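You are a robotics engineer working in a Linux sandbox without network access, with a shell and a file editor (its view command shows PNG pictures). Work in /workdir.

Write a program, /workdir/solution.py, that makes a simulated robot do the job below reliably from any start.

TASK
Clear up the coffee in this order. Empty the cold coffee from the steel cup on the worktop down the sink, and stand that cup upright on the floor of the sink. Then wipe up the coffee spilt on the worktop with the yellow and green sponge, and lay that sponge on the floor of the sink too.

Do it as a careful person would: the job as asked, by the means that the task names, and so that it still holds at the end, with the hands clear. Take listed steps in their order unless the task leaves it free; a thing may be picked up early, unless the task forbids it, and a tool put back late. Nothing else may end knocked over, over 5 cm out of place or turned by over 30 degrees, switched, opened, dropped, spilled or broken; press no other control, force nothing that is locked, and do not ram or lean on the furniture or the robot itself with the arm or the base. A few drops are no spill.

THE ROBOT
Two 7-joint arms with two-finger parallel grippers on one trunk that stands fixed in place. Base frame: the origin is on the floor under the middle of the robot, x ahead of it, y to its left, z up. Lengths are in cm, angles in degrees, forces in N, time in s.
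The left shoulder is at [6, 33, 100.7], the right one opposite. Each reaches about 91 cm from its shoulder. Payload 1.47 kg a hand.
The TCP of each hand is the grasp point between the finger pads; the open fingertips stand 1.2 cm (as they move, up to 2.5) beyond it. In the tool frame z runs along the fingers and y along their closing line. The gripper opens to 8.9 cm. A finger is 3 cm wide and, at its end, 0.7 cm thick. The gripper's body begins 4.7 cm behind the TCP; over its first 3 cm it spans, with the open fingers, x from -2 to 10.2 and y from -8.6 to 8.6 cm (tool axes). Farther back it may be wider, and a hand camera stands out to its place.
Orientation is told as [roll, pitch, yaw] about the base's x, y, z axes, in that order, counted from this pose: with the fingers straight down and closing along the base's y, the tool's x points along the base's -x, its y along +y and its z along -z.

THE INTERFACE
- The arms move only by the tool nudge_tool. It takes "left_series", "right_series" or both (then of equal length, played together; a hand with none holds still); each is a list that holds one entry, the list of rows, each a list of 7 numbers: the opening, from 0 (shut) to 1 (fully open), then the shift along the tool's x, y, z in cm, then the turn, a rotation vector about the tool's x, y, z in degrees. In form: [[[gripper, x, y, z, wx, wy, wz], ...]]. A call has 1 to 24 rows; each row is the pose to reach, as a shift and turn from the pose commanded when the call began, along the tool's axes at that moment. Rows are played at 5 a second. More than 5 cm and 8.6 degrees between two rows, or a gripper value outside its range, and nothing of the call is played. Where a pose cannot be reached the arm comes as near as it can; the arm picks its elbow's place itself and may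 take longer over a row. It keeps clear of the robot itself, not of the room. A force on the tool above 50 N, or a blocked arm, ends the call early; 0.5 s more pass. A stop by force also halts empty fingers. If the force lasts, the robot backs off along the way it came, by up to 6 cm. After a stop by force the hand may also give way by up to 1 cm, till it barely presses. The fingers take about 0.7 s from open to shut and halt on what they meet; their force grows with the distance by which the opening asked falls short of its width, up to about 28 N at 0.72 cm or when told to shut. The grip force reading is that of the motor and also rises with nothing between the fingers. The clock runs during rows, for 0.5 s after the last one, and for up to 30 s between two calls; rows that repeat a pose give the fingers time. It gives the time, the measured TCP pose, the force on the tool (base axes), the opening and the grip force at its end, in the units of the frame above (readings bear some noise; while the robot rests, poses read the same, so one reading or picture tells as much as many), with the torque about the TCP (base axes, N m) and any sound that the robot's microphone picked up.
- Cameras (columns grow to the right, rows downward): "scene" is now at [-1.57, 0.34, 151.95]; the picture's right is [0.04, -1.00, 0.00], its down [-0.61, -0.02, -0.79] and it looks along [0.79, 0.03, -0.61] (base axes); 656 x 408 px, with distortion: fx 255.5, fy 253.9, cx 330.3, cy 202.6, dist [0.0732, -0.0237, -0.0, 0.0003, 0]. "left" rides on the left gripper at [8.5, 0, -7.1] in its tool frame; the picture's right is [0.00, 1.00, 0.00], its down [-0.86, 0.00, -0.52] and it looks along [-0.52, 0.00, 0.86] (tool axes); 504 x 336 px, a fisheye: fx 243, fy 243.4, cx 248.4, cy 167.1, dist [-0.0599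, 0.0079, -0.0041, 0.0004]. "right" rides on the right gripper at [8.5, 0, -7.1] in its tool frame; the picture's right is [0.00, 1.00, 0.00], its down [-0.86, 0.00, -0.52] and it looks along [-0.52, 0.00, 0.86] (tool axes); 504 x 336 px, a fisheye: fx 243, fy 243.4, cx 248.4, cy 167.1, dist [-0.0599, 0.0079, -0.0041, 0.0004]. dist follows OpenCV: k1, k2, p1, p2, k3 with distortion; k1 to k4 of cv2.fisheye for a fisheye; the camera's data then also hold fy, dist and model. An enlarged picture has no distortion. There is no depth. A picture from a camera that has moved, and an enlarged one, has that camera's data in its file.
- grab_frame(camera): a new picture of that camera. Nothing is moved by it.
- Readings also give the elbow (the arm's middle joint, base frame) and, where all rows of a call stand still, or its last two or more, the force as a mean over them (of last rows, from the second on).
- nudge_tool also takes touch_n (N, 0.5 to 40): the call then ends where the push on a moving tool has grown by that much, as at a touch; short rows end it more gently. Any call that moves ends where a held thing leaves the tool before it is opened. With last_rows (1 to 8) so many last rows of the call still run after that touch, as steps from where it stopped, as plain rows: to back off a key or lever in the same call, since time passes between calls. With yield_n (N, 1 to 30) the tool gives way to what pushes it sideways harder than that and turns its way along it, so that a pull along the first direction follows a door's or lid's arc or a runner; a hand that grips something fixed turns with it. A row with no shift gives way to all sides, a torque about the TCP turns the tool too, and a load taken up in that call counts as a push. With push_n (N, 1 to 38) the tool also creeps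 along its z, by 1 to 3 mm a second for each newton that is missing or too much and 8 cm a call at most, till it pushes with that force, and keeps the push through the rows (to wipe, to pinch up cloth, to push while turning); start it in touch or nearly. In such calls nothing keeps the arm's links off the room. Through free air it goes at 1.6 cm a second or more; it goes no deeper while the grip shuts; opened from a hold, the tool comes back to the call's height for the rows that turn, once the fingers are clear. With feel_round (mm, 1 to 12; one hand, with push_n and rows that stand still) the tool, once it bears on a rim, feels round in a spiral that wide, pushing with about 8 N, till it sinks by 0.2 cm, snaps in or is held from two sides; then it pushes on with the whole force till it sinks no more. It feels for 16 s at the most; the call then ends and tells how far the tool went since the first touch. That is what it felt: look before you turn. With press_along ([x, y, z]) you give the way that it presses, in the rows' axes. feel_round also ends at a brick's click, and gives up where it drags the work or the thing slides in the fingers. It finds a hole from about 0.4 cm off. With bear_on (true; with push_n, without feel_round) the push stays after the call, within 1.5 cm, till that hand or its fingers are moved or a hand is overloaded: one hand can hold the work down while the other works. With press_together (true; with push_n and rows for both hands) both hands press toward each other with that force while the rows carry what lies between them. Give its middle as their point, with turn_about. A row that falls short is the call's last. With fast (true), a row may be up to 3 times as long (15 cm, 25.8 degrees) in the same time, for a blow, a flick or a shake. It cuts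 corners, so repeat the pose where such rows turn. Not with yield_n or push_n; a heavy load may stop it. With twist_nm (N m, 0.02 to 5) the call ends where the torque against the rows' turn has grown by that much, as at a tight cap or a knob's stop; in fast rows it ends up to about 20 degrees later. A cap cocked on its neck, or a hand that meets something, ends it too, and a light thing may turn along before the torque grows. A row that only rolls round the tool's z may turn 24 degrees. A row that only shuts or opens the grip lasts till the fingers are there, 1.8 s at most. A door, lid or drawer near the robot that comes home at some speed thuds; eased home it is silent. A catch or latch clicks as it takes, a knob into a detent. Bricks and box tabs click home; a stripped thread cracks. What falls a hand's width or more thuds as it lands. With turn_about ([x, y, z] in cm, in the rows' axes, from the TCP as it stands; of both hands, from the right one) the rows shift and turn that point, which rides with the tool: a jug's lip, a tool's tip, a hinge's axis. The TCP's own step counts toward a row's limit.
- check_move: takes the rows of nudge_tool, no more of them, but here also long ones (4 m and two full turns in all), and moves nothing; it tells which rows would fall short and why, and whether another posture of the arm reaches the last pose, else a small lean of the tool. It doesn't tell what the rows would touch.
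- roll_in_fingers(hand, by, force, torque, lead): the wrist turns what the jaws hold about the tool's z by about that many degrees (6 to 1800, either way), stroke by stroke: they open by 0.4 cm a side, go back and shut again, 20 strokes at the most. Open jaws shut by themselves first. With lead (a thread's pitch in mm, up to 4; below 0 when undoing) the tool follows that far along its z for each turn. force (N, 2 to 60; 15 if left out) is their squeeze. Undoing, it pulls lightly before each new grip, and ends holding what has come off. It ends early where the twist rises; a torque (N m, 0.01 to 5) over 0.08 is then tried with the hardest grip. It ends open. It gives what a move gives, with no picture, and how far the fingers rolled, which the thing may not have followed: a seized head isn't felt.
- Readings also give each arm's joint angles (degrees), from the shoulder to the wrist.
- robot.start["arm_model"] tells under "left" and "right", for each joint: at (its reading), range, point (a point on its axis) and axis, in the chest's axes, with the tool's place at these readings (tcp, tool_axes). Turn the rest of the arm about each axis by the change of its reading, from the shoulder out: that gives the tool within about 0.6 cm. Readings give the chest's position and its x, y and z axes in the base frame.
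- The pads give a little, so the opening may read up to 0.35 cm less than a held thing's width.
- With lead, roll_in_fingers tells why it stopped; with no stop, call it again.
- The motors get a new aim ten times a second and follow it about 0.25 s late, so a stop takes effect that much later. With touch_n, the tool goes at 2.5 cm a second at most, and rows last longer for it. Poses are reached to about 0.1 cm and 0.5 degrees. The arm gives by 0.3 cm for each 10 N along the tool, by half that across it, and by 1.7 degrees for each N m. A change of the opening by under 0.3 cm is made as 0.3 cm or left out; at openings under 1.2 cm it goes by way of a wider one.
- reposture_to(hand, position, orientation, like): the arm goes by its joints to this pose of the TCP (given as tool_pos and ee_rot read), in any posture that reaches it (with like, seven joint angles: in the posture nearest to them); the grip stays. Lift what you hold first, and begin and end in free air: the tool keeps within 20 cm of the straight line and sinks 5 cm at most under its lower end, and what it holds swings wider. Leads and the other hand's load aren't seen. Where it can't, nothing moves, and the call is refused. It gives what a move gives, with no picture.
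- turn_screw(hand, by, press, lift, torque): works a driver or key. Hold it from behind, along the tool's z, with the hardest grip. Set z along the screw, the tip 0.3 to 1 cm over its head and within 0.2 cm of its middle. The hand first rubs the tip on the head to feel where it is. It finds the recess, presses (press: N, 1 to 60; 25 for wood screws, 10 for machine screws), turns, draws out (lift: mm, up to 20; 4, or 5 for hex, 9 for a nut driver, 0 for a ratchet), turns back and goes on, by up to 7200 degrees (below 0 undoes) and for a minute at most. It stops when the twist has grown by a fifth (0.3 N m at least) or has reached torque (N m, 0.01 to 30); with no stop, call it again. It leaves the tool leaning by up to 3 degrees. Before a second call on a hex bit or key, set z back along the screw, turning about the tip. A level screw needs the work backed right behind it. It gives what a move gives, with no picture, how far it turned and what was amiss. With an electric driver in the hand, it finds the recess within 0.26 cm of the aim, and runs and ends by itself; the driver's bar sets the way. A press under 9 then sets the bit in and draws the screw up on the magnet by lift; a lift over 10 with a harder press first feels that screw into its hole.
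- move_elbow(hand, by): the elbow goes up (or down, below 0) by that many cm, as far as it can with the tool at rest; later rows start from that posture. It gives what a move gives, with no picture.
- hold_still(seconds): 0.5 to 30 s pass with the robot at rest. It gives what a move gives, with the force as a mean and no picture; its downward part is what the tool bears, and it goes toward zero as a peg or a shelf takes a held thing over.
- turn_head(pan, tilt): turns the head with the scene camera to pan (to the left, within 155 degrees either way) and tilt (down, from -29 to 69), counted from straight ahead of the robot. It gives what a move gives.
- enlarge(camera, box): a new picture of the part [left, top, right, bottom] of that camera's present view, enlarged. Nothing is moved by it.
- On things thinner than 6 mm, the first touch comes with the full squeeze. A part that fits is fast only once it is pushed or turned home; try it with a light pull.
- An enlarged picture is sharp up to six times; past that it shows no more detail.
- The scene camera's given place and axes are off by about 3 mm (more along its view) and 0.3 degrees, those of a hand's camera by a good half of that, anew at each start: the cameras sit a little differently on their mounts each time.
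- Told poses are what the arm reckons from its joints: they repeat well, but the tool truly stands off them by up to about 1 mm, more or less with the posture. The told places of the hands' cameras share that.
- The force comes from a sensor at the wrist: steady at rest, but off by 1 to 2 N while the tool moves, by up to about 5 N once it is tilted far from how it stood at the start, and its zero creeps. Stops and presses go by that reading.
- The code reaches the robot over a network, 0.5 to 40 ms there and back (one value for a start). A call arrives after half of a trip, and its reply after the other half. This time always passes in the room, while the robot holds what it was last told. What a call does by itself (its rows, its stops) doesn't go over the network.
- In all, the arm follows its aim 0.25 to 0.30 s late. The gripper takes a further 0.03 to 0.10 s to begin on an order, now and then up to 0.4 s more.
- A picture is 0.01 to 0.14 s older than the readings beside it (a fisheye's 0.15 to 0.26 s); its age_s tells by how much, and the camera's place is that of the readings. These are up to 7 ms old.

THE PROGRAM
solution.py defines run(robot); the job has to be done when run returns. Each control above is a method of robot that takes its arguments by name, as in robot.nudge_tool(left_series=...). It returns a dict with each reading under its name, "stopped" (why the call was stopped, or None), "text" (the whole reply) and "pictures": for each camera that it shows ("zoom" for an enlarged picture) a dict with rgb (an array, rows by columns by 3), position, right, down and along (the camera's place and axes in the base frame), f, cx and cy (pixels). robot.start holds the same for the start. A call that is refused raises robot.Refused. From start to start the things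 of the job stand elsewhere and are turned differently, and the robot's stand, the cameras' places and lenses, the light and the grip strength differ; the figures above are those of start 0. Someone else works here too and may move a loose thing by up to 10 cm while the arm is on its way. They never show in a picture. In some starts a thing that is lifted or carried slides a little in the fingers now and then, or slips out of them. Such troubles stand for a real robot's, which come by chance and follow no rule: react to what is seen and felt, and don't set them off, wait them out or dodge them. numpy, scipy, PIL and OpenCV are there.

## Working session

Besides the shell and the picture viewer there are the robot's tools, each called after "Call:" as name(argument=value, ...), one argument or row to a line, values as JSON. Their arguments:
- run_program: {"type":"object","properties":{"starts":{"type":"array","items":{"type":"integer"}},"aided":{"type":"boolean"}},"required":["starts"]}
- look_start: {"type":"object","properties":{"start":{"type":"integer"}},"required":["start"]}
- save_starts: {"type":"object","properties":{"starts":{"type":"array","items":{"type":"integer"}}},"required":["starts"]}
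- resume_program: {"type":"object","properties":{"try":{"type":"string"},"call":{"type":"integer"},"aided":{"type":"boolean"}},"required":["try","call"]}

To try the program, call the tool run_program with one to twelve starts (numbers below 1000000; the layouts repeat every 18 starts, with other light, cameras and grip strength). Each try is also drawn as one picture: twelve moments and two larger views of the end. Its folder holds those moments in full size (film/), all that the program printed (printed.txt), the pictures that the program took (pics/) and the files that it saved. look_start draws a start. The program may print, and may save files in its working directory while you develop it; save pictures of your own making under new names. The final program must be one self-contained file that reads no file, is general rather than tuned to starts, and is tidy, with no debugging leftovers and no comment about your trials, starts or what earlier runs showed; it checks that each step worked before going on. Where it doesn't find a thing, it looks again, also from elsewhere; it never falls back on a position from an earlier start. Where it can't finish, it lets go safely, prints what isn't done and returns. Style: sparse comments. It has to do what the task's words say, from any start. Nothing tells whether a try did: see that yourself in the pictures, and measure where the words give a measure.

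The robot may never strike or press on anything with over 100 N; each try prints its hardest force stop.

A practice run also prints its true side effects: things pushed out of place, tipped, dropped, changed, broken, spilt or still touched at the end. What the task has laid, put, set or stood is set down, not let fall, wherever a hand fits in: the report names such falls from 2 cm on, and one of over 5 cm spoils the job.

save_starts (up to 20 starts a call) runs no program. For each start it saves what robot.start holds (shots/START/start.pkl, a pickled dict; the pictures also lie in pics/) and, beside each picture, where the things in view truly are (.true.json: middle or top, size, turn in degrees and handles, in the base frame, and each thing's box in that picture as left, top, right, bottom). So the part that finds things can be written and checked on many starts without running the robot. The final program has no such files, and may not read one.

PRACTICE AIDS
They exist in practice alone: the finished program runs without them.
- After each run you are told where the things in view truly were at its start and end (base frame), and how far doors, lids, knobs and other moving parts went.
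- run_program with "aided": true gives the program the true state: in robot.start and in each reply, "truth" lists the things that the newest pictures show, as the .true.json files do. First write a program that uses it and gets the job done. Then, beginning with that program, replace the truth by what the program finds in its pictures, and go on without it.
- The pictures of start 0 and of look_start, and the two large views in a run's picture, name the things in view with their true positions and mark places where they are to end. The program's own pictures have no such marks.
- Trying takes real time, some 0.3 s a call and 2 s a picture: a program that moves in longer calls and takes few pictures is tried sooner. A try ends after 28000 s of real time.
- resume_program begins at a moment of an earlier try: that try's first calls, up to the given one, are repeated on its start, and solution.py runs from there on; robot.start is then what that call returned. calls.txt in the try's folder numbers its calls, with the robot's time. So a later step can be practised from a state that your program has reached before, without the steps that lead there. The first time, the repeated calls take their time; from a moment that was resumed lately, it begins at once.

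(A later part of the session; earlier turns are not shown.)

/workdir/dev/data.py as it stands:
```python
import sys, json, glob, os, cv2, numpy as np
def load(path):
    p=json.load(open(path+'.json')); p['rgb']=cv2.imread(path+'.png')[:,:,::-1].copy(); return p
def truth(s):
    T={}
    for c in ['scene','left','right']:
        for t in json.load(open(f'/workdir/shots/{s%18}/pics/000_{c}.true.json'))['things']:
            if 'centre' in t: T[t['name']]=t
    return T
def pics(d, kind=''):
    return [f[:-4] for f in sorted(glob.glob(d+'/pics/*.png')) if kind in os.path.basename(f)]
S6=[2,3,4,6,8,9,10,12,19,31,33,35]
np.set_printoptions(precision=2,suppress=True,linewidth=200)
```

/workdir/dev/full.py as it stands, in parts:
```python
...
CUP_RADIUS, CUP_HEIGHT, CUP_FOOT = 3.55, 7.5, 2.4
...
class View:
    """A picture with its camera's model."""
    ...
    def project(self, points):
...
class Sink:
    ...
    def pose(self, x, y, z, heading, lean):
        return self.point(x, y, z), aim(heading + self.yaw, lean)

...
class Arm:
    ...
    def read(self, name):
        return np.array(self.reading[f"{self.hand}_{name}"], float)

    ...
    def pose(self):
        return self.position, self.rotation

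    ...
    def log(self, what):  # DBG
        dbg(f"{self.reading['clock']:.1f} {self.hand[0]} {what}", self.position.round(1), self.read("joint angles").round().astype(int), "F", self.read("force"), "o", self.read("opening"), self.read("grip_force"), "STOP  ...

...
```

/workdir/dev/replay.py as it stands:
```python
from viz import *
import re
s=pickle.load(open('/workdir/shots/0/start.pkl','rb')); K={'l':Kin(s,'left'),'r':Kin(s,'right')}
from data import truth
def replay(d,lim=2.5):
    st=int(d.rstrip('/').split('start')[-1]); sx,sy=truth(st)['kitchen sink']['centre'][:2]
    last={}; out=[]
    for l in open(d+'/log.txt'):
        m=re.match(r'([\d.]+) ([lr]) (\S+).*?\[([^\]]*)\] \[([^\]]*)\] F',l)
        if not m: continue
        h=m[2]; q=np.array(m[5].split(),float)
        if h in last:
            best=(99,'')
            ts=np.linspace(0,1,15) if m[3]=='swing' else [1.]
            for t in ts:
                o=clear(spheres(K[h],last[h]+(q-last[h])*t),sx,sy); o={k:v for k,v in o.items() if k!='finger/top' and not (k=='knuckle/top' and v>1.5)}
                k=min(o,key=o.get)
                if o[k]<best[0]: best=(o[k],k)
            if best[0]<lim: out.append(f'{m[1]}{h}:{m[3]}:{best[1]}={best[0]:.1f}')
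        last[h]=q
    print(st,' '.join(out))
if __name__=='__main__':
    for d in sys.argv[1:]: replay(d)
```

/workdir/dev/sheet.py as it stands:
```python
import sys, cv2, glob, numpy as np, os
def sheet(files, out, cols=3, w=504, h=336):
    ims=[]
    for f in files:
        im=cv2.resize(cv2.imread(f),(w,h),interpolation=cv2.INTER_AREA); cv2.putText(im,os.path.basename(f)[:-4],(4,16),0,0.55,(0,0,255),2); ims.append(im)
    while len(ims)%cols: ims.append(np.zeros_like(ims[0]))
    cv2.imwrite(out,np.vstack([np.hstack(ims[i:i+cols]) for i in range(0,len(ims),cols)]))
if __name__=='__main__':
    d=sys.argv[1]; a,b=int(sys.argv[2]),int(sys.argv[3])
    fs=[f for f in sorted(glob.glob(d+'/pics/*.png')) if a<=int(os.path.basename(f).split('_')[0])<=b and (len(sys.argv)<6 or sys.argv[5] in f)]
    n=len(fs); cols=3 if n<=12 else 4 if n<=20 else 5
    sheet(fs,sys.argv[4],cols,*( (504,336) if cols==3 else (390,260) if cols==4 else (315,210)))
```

```bash
cd /workdir/dev; python3 replay.py ../runs/008_start*; cd ..; for d in runs/008_start*; do echo $d $(grep -h "film\|inside\|RETRY\|^sink" $d/log.txt | tr -s ' ' | tr '\n' '|') ring $(grep ring $d/log.txt | awk '{print $2}' | tr '\n' ' '); done; grep -h STOP runs/008_start56/log.txt | cut -c1-330; awk '/inside/{f=1} f' runs/008_start56/log.txt | head -9 | cut -c1-150;  awk '$2=="l"' runs/008_start56/log.txt | sed -n 5,16p | cut -c1-150
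```

```text
40 
41 
42 
45 
55 58.1l:19:knuckle/top=1.4 61.1l:19:knuckle/top=1.2 62.1l:1:knuckle/top=1.2 155.2r:19:box/top=1.9 156.4r:1:box/top=1.9
56 
runs/008_start40 sink 0.64 [66.4 33.8] 0.0|inside [34. 43. 52.] 59.0|film [-0.004 0.014 0.048 0.063 0.072]|film [-0.005 -0. 0.006 0.009 0.017]| ring 0.82 0.81 0.65 0.81
runs/008_start41 sink 0.63 [66.4 29. ] 0.0|inside [23. 31. 36.] 60.0|film [-0.003 0.018 0.056 0.071 0.076]|film [-0.005 0. 0.008 0.012 0.021]| ring 0.85 0.81 0.7 0.76 0.71 0.66 0.83
runs/008_start42 sink 0.64 [66.4 28.6] 0.0|inside [23. 30. 34.] 51.0|film [-0.002 0.017 0.041 0.045 0.056]|film [-0.004 0. 0.006 0.01 0.019]| ring 0.83 0.78 0.65 0.79
runs/008_start45 sink 0.67 [66.8 23.2] 0.0|inside [26. 31. 38.] 54.0|film [-0.003 0.015 0.047 0.065 0.072]|film [-0.004 -0. 0.006 0.009 0.022]| ring 0.8 0.8 0.66 0.81
runs/008_start55 sink 0.62 [65.4 28.2] 0.0|inside [28. 35. 43.] 58.0|film [-0.003 0.014 0.046 0.062 0.07 ]|film [-0.004 0. 0.006 0.009 0.019]| ring 0.66 0.67 0.65 0.83
runs/008_start56 sink 0.72 [66.8 23.6] -1.5|inside [29. 33. 38.] 52.0|film [-0.003 0.014 0.042 0.058 0.069]|film [-0.004 0. 0.007 0.011 0.021]| ring 0.77 0.74 0.71 0.82 0.82 0.6 0.77
29.0 r 16 {'touch_n': 3} [ 63.6 -19.2  95.6] [  6   6   7 131  -4   2   3] F [-0.3  1.5  1.1] o 6.81 20.4 STOP stopped in row 2 (right hand): the force on the tool changed by as much as was asked; the commanded pose now lies on the row's line, as far along as the tool got 
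30.3 r 16 {'touch_n': 6} [ 63.6 -19.2  95.6] [  6   6   7 131  -4   2   3] F [-0.2  1.1  0.3] o 6.81 20.6 STOP stopped in row 4 (right hand): the force on the tool changed by as much as was asked; the commanded pose now lies on the row's line, as far along as the tool got 
87.0 l 19 {'touch_n': 3} [62.1 23.7 76.2] [ -18   37   22  109   30   36 -107] F [0.3 0.3 0.3] o 6.76 23.0 STOP stopped in row 11 (left hand): the force on the tool changed by as much as was asked; the commanded pose now lies on the row's line, as far along as the tool got 
109.3 r 13 {'touch_n': 4} [ 53.  -44.8  91.6] [ -4   6 -11 119   1  56 -15] F [-0.4  0.1  1.9] o 4.24 8.4 STOP stopped in row 8 (right hand): the force on the tool changed by as much as was asked; the commanded pose now lies on the row's line, as far along as the tool got 
131.8 r 12 {'touch_n': 4} [ 52.3 -45.5  91.6] [ -5   5 -10 120   1  55 -16] F [-0.5  0.   1.7] o 4.24 8.1 STOP stopped in row 8 (right hand): the force on the tool changed by as much as was asked; the commanded pose now lies on the row's line, as far along as the tool got 
179.5 r 19 {'touch_n': 3} [59.6  2.4 73.9] [ 26  51  10  81 -10  49  10] F [0. 0. 1.] o 4.24 8.2 STOP stopped in row 11 (right hand): the force on the tool changed by as much as was asked; the commanded pose now lies on the row's line, as far along as the tool got 
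inside [29. 33. 38.] 52.0
80.0 l 9  [62.  23.7 88. ] [ -19   23   22  108   28   50 -100] F [ 0.2  0.  -0.7] o 6.76 22.7  
84.4 l 19 {'touch_n': 6} [62.  23.7 78.6] [ -18   34   22  109   30   39 -105] F [-0.2  0.3 -0.4] o 6.76 22.2  
87.0 l 19 {'touch_n': 3} [62.1 23.7 76.2] [ -18   37   22  109   30   36 -107] F [0.3 0.3 0.3] o 6.76 23.0 STOP stopped in row 11 (left hand): the for
88.0 l 1  [62.1 23.7 76.2] [ -18   37   22  109   30   36 -107] F [0.1 0.3 0.1] o 8.84 0.0  
90.0 l 7  [60.8 32.2 91. ] [ -28   20   20  106   28   59 -106] F [0.1 0.3 0.2] o 8.84 0.0  
  ring 0.77
91.0 l 2  [60.6 34.5 94.9] [ -30   18   19  102   27   65 -105] F [-0.1  0.3 -0.3] o 8.84 0.0  
92.8 l 6  [ 48.   34.8 110. ] [ -35  -10   14  110   32   88 -106] F [0.  0.  0.1] o 8.84 0.1  
45.8 l 11 {'touch_n': 4} [ 63.6 -19.3  93.5] [40 45  4 69 -4 36  2] F [-0.1 -0.1  0.1] o 8.89 0.0  
47.5 l 1  [ 63.6 -19.2  93.5] [40 45  4 69 -4 36  2] F [-0.7  0.4  0.5] o 6.99 23.6  
48.7 l 3  [ 63.6 -19.2  95.5] [40 44  4 67 -4 39  2] F [-0.1  0.2 -1.3] o 6.99 23.3  
52.5 l 16  [60.2  0.7 95.6] [ 24  14   6 113   5  23 -10] F [ 0.   0.1 -1.1] o 6.99 23.4  
54.0 l 5  [60.2  0.8 90.9] [ 24  18   6 116   4  16 -10] F [-0.2  0.1 -0.9] o 6.99 23.5  
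57.2 l 13  [60.3  0.8 91. ] [ 46  33 -17  83   2  62  66] F [-0.1  0.  -1.2] o 6.99 23.9  
60.4 l 13  [60.1  0.7 91. ] [ 49  37 -26  78  16  68 130] F [ 0.1  0.1 -1.3] o 6.99 23.5  
63.7 l 14  [62.3 -0.2 86.3] [ 28  29  -4 104  66  33  80] F [-0.1  0.3 -1. ] o 6.89 20.5  
67.1 l 14  [65.1 -0.5 90.9] [ 10  35   6 105 110  60  36] F [-0.1  0.1 -0.4] o 6.84 23.4  
73.6 l 17  [60.2  0.9 91. ] [ 44  36 -19  77  10  69 100] F [-0.2  0.  -0.5] o 6.81 23.6  
77.6 l 17  [60.2  0.8 91. ] [ 23  18   8 116   4  16 -10] F [-0.1  0.  -0.6] o 6.81 23.4  
80.0 l 9  [62.  23.7 88. ] [ -19   23   22  108   28   50 -100] F [ 0.2  0.  -0.7] o 6.76 22.7  
```

View /workdir/runs/008_start56/film.png

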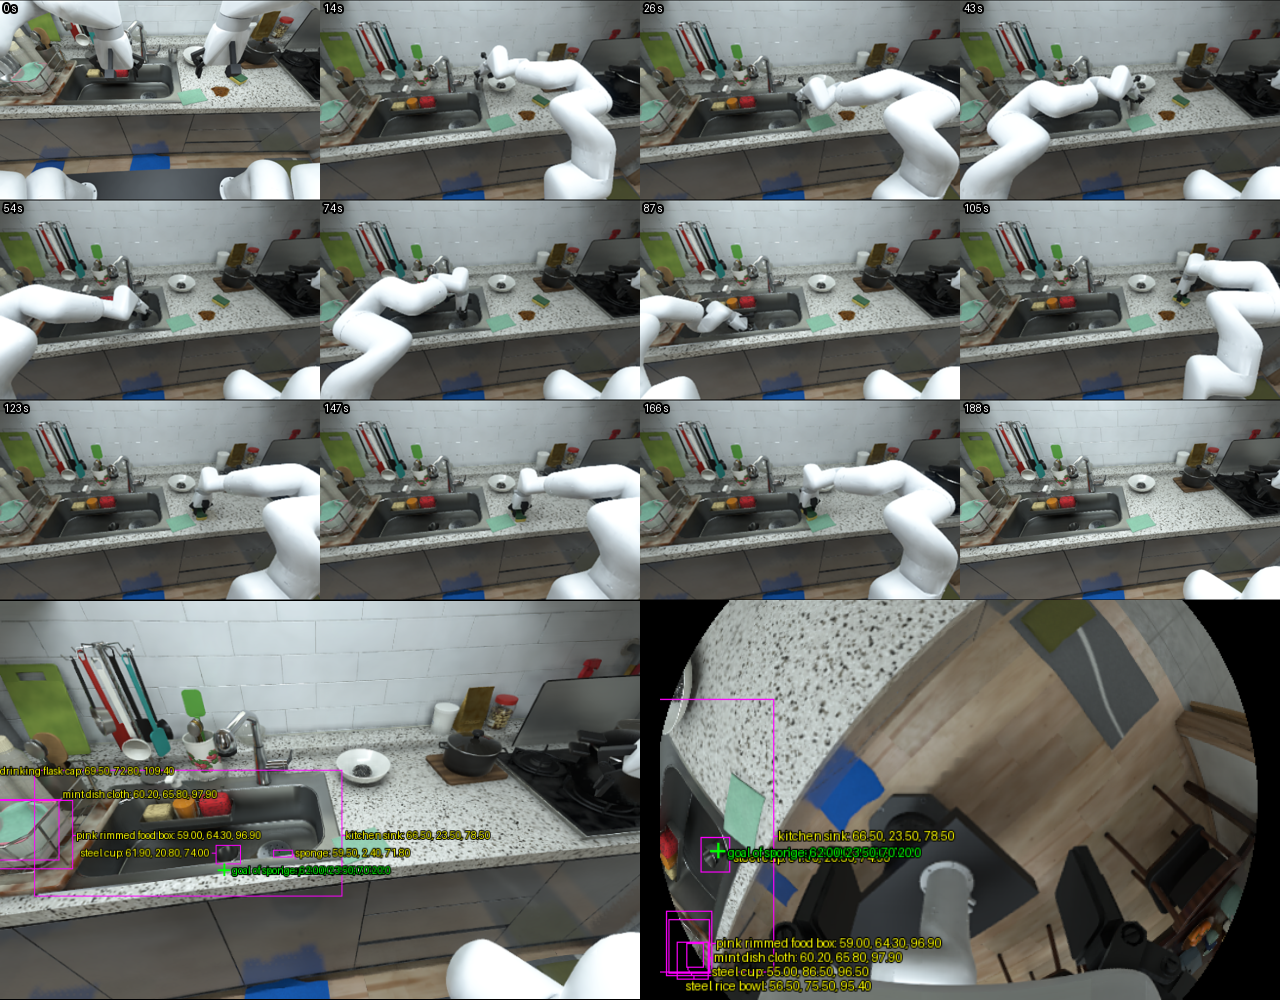

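```bash
cd /workdir; sed -n 12,30p runs/008_start56/log.txt | cut -c1-130; ls runs/008_start56/pics | grep png | tr '\n' ' '; python3 dev/sheet.py runs/008_start56 14 62 v/a.png; cat runs/008_start56/calls.txt | sed -n 14,24p | cut -c1-200
```

```text
19.5 r 13 {'touch_n': 4} [ 87.  -11.7  93.5] [ 11  56   7  55 -10  29   5] F [-0.6  0.6 -0.5] o 8.89 0.2  
  ring 0.71
  seen 2 [ 87.1 -11.8  95.5]
21.1 r 1  [ 87.  -11.7  93.5] [11 56  7 55 -9 29  4] F [-0.4  0.4 -0.7] o 6.99 23.4  
22.2 r 3  [ 87.  -11.7  95.5] [11 56  8 53 -9 32  4] F [-0.3  0.7 -2.1] o 6.99 24.0  
26.1 r 16  [ 65.9 -11.2  95.6] [ 21  14  -2 120 -18   7  22] F [ 0.  -0.1  2.1] o 6.97 24.0  
28.0 r 7  [ 63.6 -19.2  95.6] [  6   6   7 131  -4   3   3] F [-0.3  2.1  2.3] o 6.81 21.0  
29.0 r 16 {'touch_n': 3} [ 63.6 -19.2  95.6] [  6   6   7 131  -4   2   3] F [-0.3  1.5  1.1] o 6.81 20.4 STOP stopped in row 2 (r
30.3 r 16 {'touch_n': 6} [ 63.6 -19.2  95.6] [  6   6   7 131  -4   2   3] F [-0.2  1.1  0.3] o 6.81 20.6 STOP stopped in row 4 (r
31.2 r 1  [ 63.6 -19.3  95.6] [  6   6   7 131  -3   3   2] F [-0.5  0.4 -0.5] o 8.89 0.1  
32.8 r 5  [ 56.7 -20.9 103.9] [  6 -15   8 139   7  16  -5] F [-0.5  0.7 -1. ] o 8.89 0.1  
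34.9 r 7  [ 45.2 -37.9 113.3] [ -1 -32  -7 126   2  65 -17] F [-0.4  0.6 -0.2] o 8.89 0.0  
36.6 r swing [ 29.  -59.1 120. ] [-49 -28   0 108   1  90  -4] F [ 0.   0.5 -0.4] o 8.89 0.0  
39.3 l swing [ 42.2   3.2 113. ] [ 38 -27   3 130  -6  42  13] F [-0.1  0.2  0.1] o 8.89 0.1  
41.5 l 8  [ 58.8 -14.9 105.2] [39 26  4 81 -2 44  1] F [0.  0.4 0.7] o 8.89 0.0  
  ring 0.82
  seen 0 [ 63.8 -19.3  95.5]
42.9 l 3  [ 61.7 -17.5  98.1] [39 36  4 75 -4 38  2] F [-0.2  0.1 -0.1] o 8.89 0.1  
  ring 0.82
000_left.png 000_right.png 000_scene.png 005_scene.png 006_zoom.png 010_right.png 012_right.png 015_right.png 018_zoom.png 032_left.png 035_left.png 037_left.png 051_left.png 055_left.png 063_left.png 068_zoom.png 069_zoom.png 073_right.png 075_right.png 077_right.png 090_zoom.png 091_right.png 105_zoom.png 106_right.png 116_right.png 14 22.2 s nudge_tool
15 22.3 s enlarge
16 26.1 s nudge_tool
17 28.0 s nudge_tool
18 29.0 s nudge_tool
19 30.3 s nudge_tool
20 31.2 s nudge_tool
21 32.8 s nudge_tool
22 34.9 s nudge_tool
23 36.6 s reposture_to
24 39.3 s reposture_to
```

View /workdir/v/a.png

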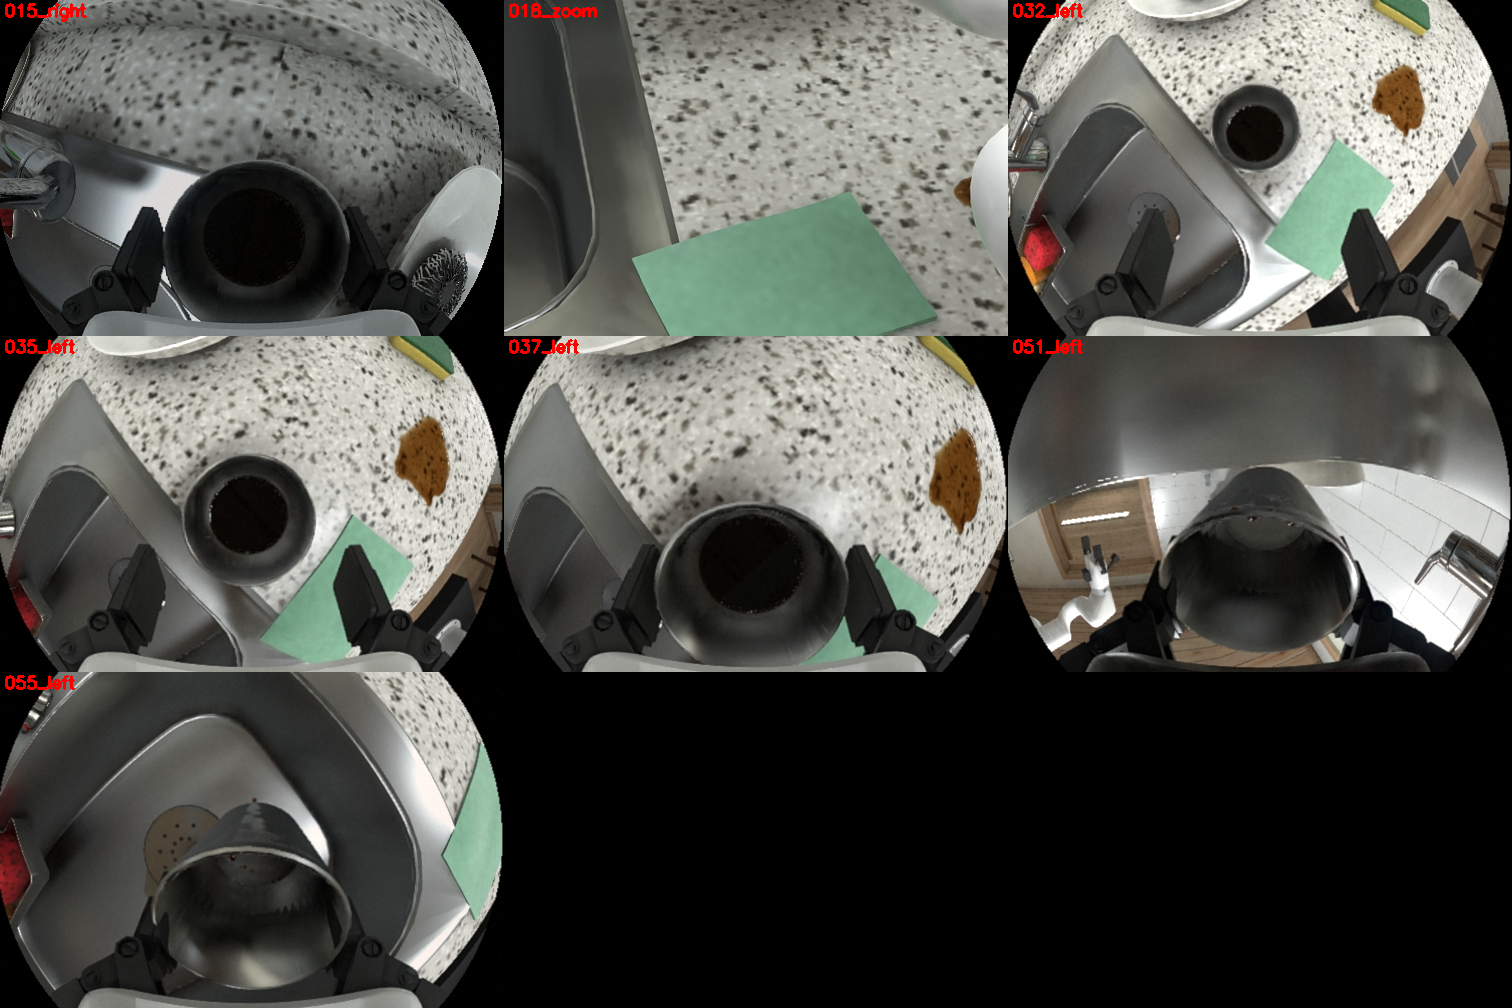

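```bash
cd /workdir; python3 - <<'E'
import sys,glob; sys.path.insert(0,'dev')
from sheet import sheet
fs=[]
for s in (40,41,42,45,55):
    L=sorted(glob.glob(f'runs/008_start{s}/pics/*_left.png')); R=sorted(glob.glob(f'runs/008_start{s}/pics/*_right.png'))
    fs+=L[-3:-1]+R[-3:-1]
sheet(fs,'v/a.png',4,390,260)
E
for s in 40 41 42 45 55; do echo $s $(awk '$2=="l"' runs/008_start$s/log.txt | grep -o " o [0-9.]* [0-9.]*" | awk '$2<8{printf "%s/%d ",$2,$3}'); done
```

```text
40 7.24/27 7.24/27 7.24/27 7.24/27 7.12/27 7.12/26 7.12/26 7.12/25 7.12/26 7.0/23 7.0/22 7.0/22 7.0/22
41 7.31/27 7.29/27 7.29/27 7.29/28 7.29/27 7.29/28 7.29/27 7.29/26 7.29/27 7.29/26 7.29/27 7.29/27 7.29/27
42 7.25/27 7.25/27 7.25/27 7.25/27 7.19/27 7.19/26 7.19/25 7.19/26 7.16/25 7.16/25 7.16/25 7.16/25 7.08/21
45 7.32/21 7.32/21 7.32/21 7.32/21 7.32/21 7.32/21 7.32/21 7.32/20 7.28/21 7.28/21 7.28/21 7.28/20 7.32/20
55 6.96/26 6.96/26 6.96/26 6.96/25 6.96/26 6.96/26 6.96/26 6.96/25 6.96/25 6.96/25 6.96/25 6.96/25 6.96/25 6.92/25
```

View /workdir/v/a.png

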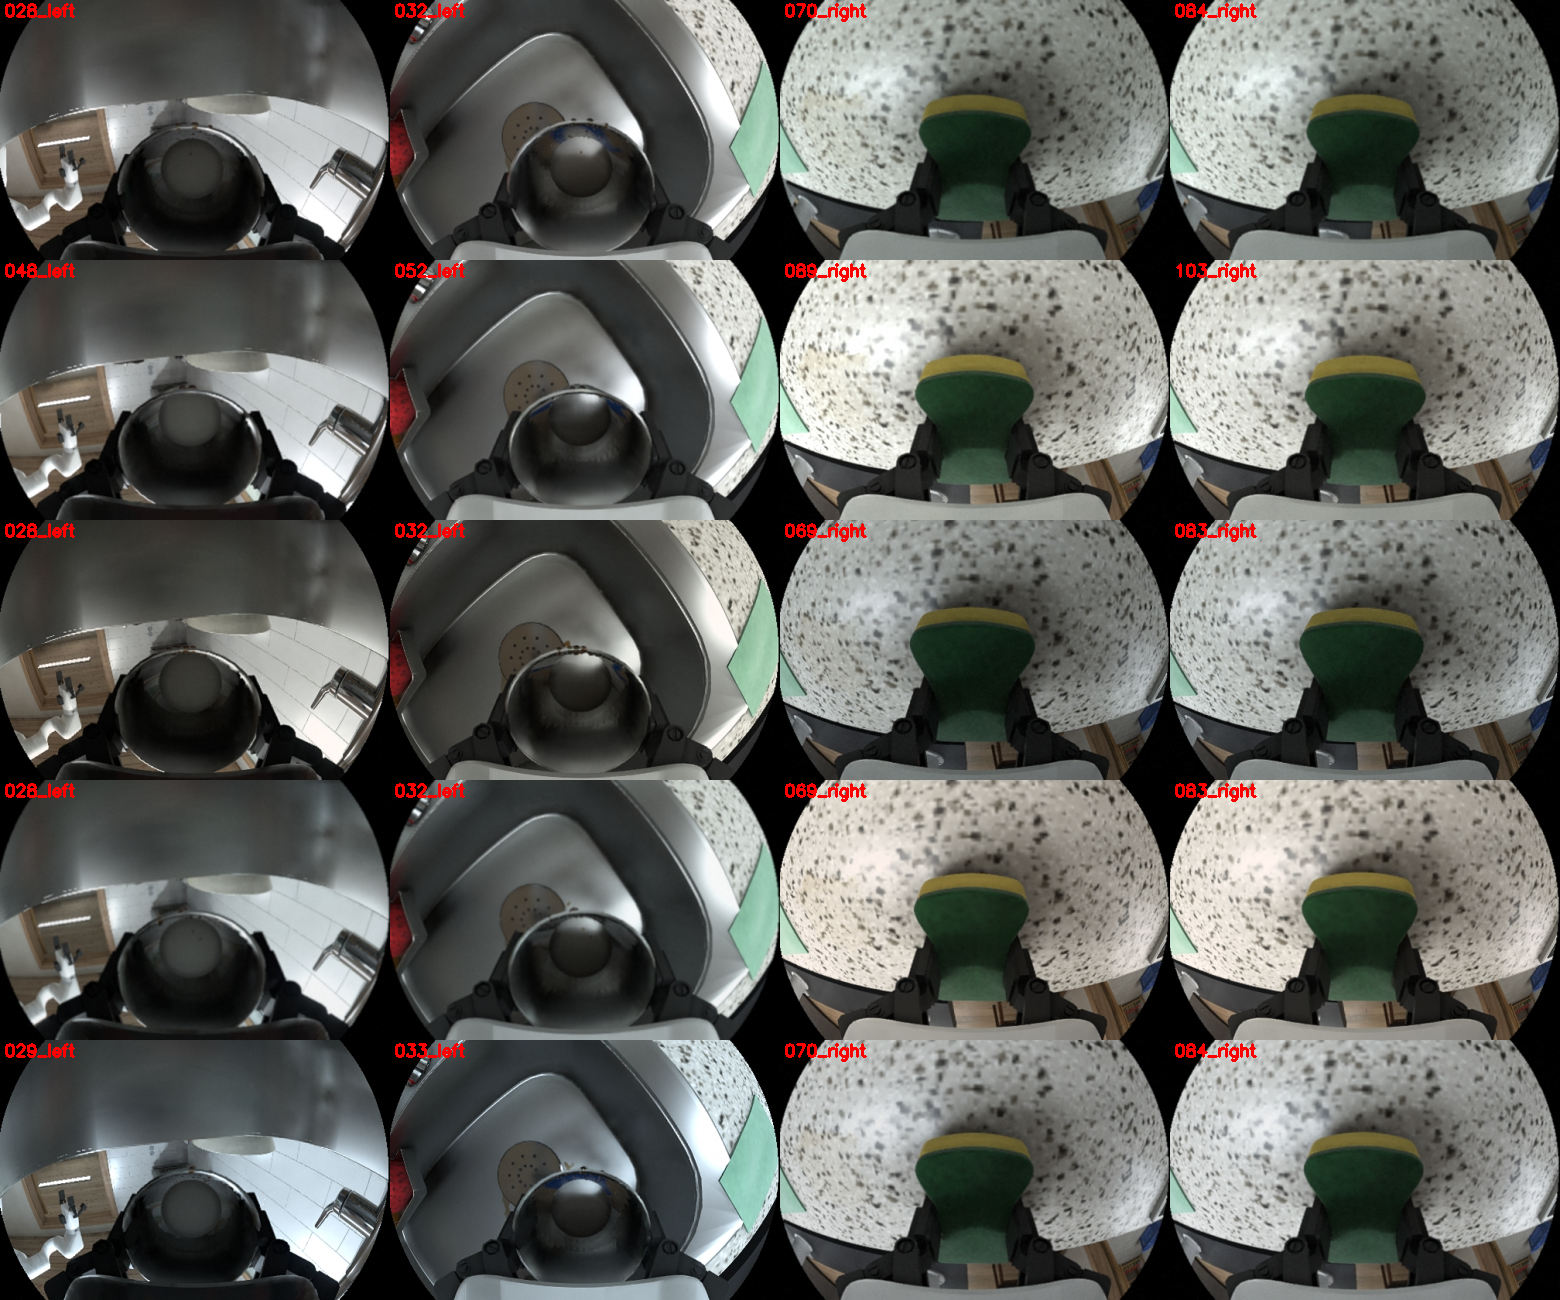

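```bash
cd /workdir/dev; cat > inhand.py <<'E'
def cup_in_hand(view, pose):
    """Where the held cup's rim sits and which way its mouth points, in the tool's axes, or None.

    The cup can slide between the pads and turn about their closing line."""
    gy, gx = np.gradient(cv2.GaussianBlur(np.log(view.rgb.mean(2) + 10), (0, 0), 1.2))
    size = np.hypot(gx, gy) + 1e-9
    edges = (gx + 1j * gy) ** 2 * view.usable / (size * (size + 0.02))
    arc = np.radians(np.arange(0, 360, 7.5))[:, None]

    def fit(guesses, field):
        x, z, tilt = guesses.T[..., None, None]
        mouth, ahead = np.sin(tilt) * X - np.cos(tilt) * Z, np.cos(tilt) * X + np.sin(tilt) * Z
        score = 0
        for depth, radius, weight in ((0, CUP_RADIUS, 0.75), (CUP_HEIGHT - 0.3, CUP_FOOT, 0.25)):
            ring = x * X + z * Z - depth * mouth + radius * (np.cos(arc) * ahead + np.sin(arc) * Y)
            pixels = view.project(pose[0] + ring @ pose[1].T) @ (1, 1j)
            along = np.roll(pixels, 1, 1) - np.roll(pixels, -1, 1)
            rows, cols = (np.clip(np.round(p).astype(int), 0, n - 1) for p, n in zip((pixels.imag, pixels.real), field.shape))
            score = score - weight * np.mean((field[rows, cols] * np.conj(along / np.abs(along)) ** 2).real, 1)
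        return score

    def grid(middle, half, steps):
        return middle + np.stack(np.meshgrid(*map(np.linspace, -half, half, steps)), -1).reshape(-1, 3)

    guesses = grid((1.0, -0.5, np.radians(20)), np.array([3, 2.5, np.radians(55)]), (25, 21, 23))
    coarse = fit(guesses, ndimage.gaussian_filter(edges, 3.5))
    guesses = np.vstack([grid(g, np.array([0.16, 0.16, 0.06]), (5, 5, 5)) for g in guesses[np.argsort(-coarse)[:30]]])
    fine = fit(guesses, ndimage.gaussian_filter(edges, 1.5))
    return guesses[fine.argmax()], fine.max()
E
cat > t9.py <<'E'
from full import *
from data import *
import time
exec(open('inhand.py').read())
def toolpose(v):
    y=v.axes[0]; a=np.array([-0.52,0,0.86]); a/=np.linalg.norm(a); d=np.array([-a[2],0,a[0]])
    R=v.axes.T@np.array([[0,1,0],d,a]); return v.position-R@[8.5,0,-7.1],R
fs=[f'/workdir/runs/004_start0/pics/{n:03d}_left' for n in (17,19,23,27,29,31,34,38,47,49)]
for s in (40,41,42,45,55,56): fs+=pics(f'/workdir/runs/008_start{s}','_left')[-3:-1]
fs+=['/workdir/runs/008_start56/pics/015_right','/workdir/runs/008_start56/pics/037_left']
if len(sys.argv)>1: fs=sys.argv[1:]
ims=[]
for f in fs:
    v=View(load(f)); pose=toolpose(v); t=time.time(); g,sc=cup_in_hand(v,pose); t=time.time()-t
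    im=np.ascontiguousarray((255*(v.rgb/255)**0.6).astype(np.uint8)[:,:,::-1]); x,z,tl=g; arc=np.radians(np.arange(0,360,10))[:,None]
    mouth,ahead=np.sin(tl)*X-np.cos(tl)*Z,np.cos(tl)*X+np.sin(tl)*Z
    for dp,r in ((0,CUP_RADIUS),(7.2,CUP_FOOT)):
        for p in v.project(pose[0]+(x*X+z*Z-dp*mouth+r*(np.cos(arc)*ahead+np.sin(arc)*Y))@pose[1].T): cv2.circle(im,tuple(p.round().astype(int)),1,(0,0,255),-1)
    im=np.ascontiguousarray(im[100:,120:380]); cv2.putText(im,f'{x:.1f} {z:.1f} {np.degrees(tl):.0f} s{sc:.2f}',(3,14),0,0.5,(0,255,255),2); ims.append(im)
print(t)
while len(ims)%6: ims.append(ims[0]*0)
cv2.imwrite('/workdir/v/a.png',np.vstack([np.hstack(ims[i:i+6]) for i in range(0,len(ims),6)]))
E
python3 t9.py
```

```text
0.4963960647583008
```

View /workdir/v/a.png

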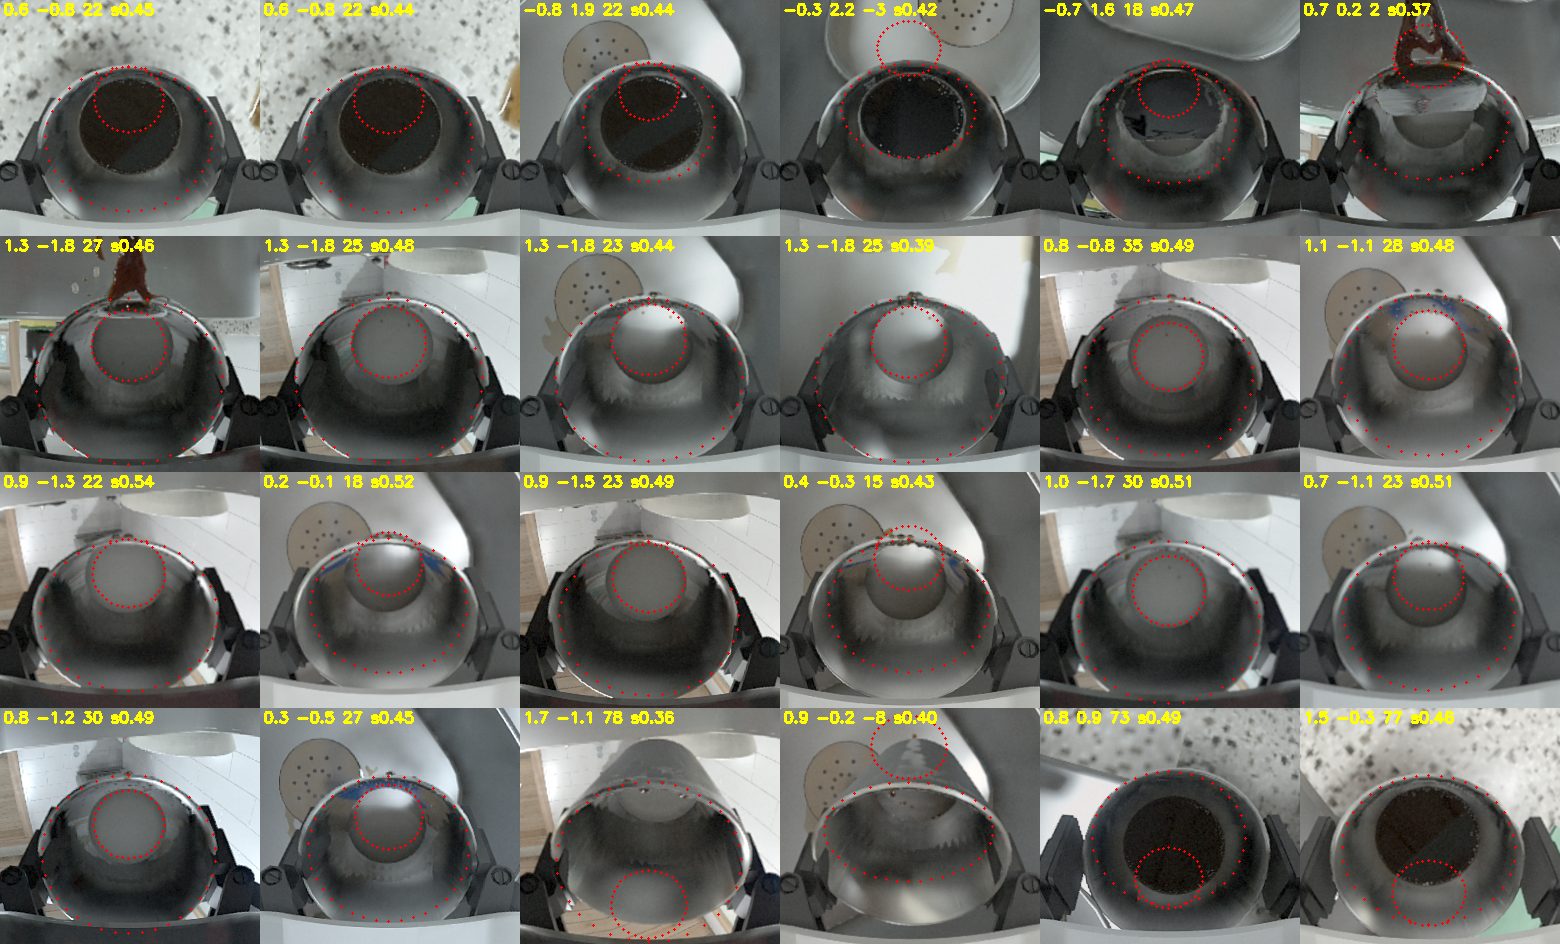

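```bash
cd /workdir/dev; cat > t10.py <<'E'
from full import *
from data import *
fs=[f'/workdir/runs/004_start0/pics/{n:03d}_left' for n in (19,23,49)]
for s in (40,45,56): fs+=pics(f'/workdir/runs/008_start{s}','_left')[-3:-1]
ims=[]
for f in fs:
    v=View(load(f)); L=np.log(v.rgb.mean(2)+15)
    gy,gx=np.gradient(cv2.GaussianBlur(L,(0,0),1.0)); m=np.hypot(gx,gy)
    a=(255*(v.rgb/255)**0.5)[100:,120:380,::-1]; b=np.dstack([np.clip(m*2500,0,255)]*3)[100:,120:380]
    ims.append(np.hstack([a,b]))
cv2.imwrite('/workdir/v/a.png',np.vstack([np.hstack(ims[i:i+3]) for i in range(0,9,3)]).astype(np.uint8))
E
python3 t10.py
```

```text
(no output)
```

View /workdir/v/a.png

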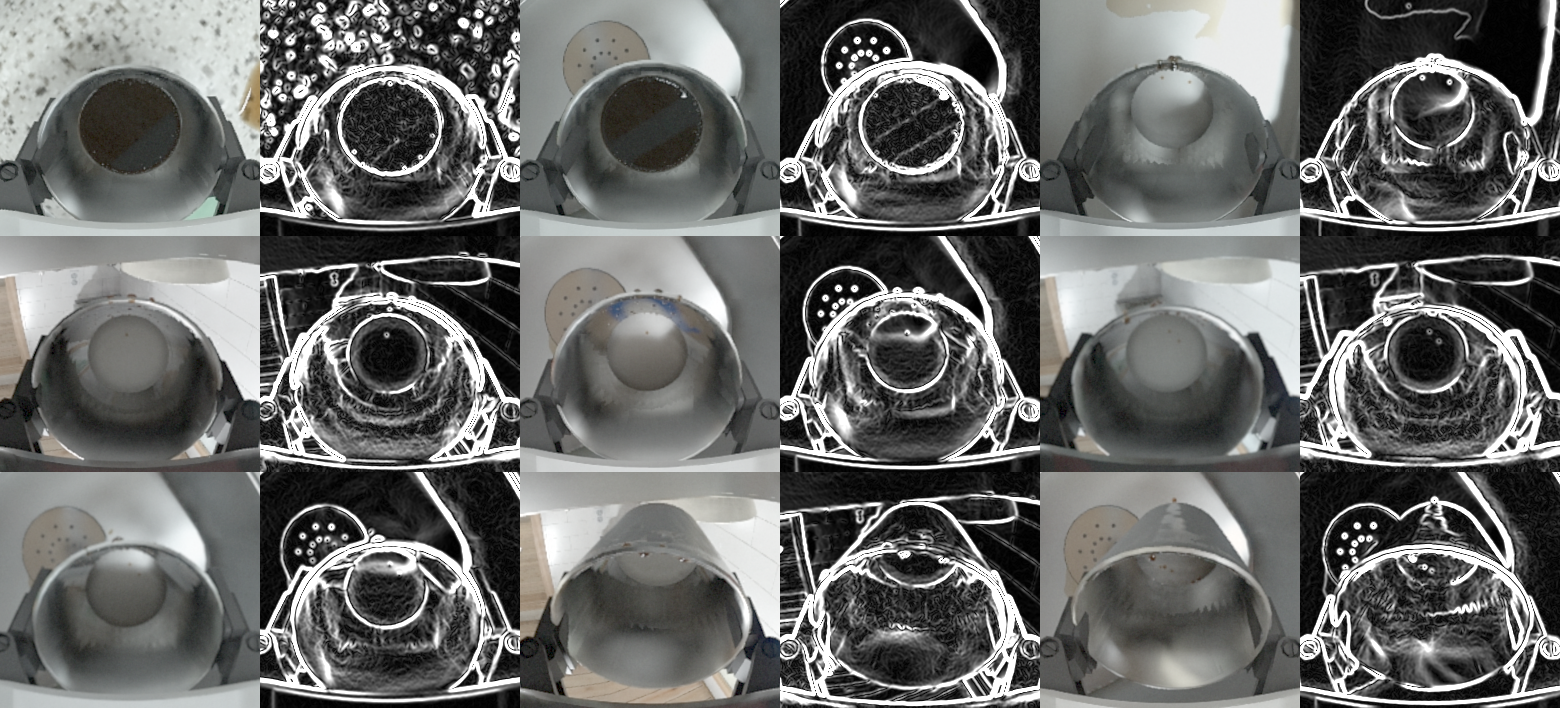

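```bash
cd /workdir/dev; cat > inhand.py <<'E'
RR,RB,DB,WB=3.62,2.62,7.2,0.4
def cup_in_hand(view, pose):
    gy, gx = np.gradient(cv2.GaussianBlur(np.log(view.rgb.mean(2) + 15), (0, 0), 1.0))
    edges = (gx + 1j * gy) ** 2 / (gx ** 2 + gy ** 2 + 0.06 ** 2)
    edges *= view.usable
    arc = np.radians(np.arange(0, 360, 7.5))[:, None]

    def fit(guesses, blur):
        field = ndimage.gaussian_filter(edges, blur)
        tilt = np.radians(guesses[:, 3, None, None])
        mouth, ahead = np.sin(tilt) * X - np.cos(tilt) * Z, np.cos(tilt) * X + np.sin(tilt) * Z
        score = 0
        for depth, radius, weight in ((0, RR, 1-WB), (DB, RB, WB)):
            ring = guesses[:, None, :3] - depth * mouth + radius * (np.cos(arc) * ahead + np.sin(arc) * Y)
            pixels = view.project(pose[0] + ring @ pose[1].T) @ (1, 1j)
            along = np.roll(pixels, 1, 1) - np.roll(pixels, -1, 1)
            rows, cols = (np.clip(np.round(p).astype(int), 0, n - 1) for p, n in zip((pixels.imag, pixels.real), field.shape))
            score = score - weight * np.mean((field[rows, cols] * np.conj(along / np.abs(along)) ** 2).real, 1)
        return score

    def grid(middle, half, steps):
        return middle + np.stack(np.meshgrid(*[np.linspace(-h, h, n) for h, n in zip(half, steps)]), -1).reshape(-1, 4)

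    guesses = grid((1.0, 0, -0.5, 10), (2.5, 0, 2.25, 51), (26, 1, 19, 35))
    best = guesses[np.argsort(-fit(guesses, 4))[:24]]
    guesses = np.vstack([grid(g, (0.14, 0.24, 0.16, 2), (5, 7, 5, 3)) for g in best])
    scores = fit(guesses, 1.5)
    return guesses[scores.argmax()], scores.max()
E
sed -i 's/x,z,tl=g;/x,y,z,tl=g; tl=np.radians(tl);/; s/((0,CUP_RADIUS),(7.2,CUP_FOOT))/((0,RR),(DB,RB))/; s/(x\*X+z\*Z-dp/(x*X+y*Y+z*Z-dp/; s/{x:.1f} {z:.1f}/{x:.1f} {y:.1f} {z:.1f}/' t9.py; python3 t9.py
```

```text
0.5346508026123047
```

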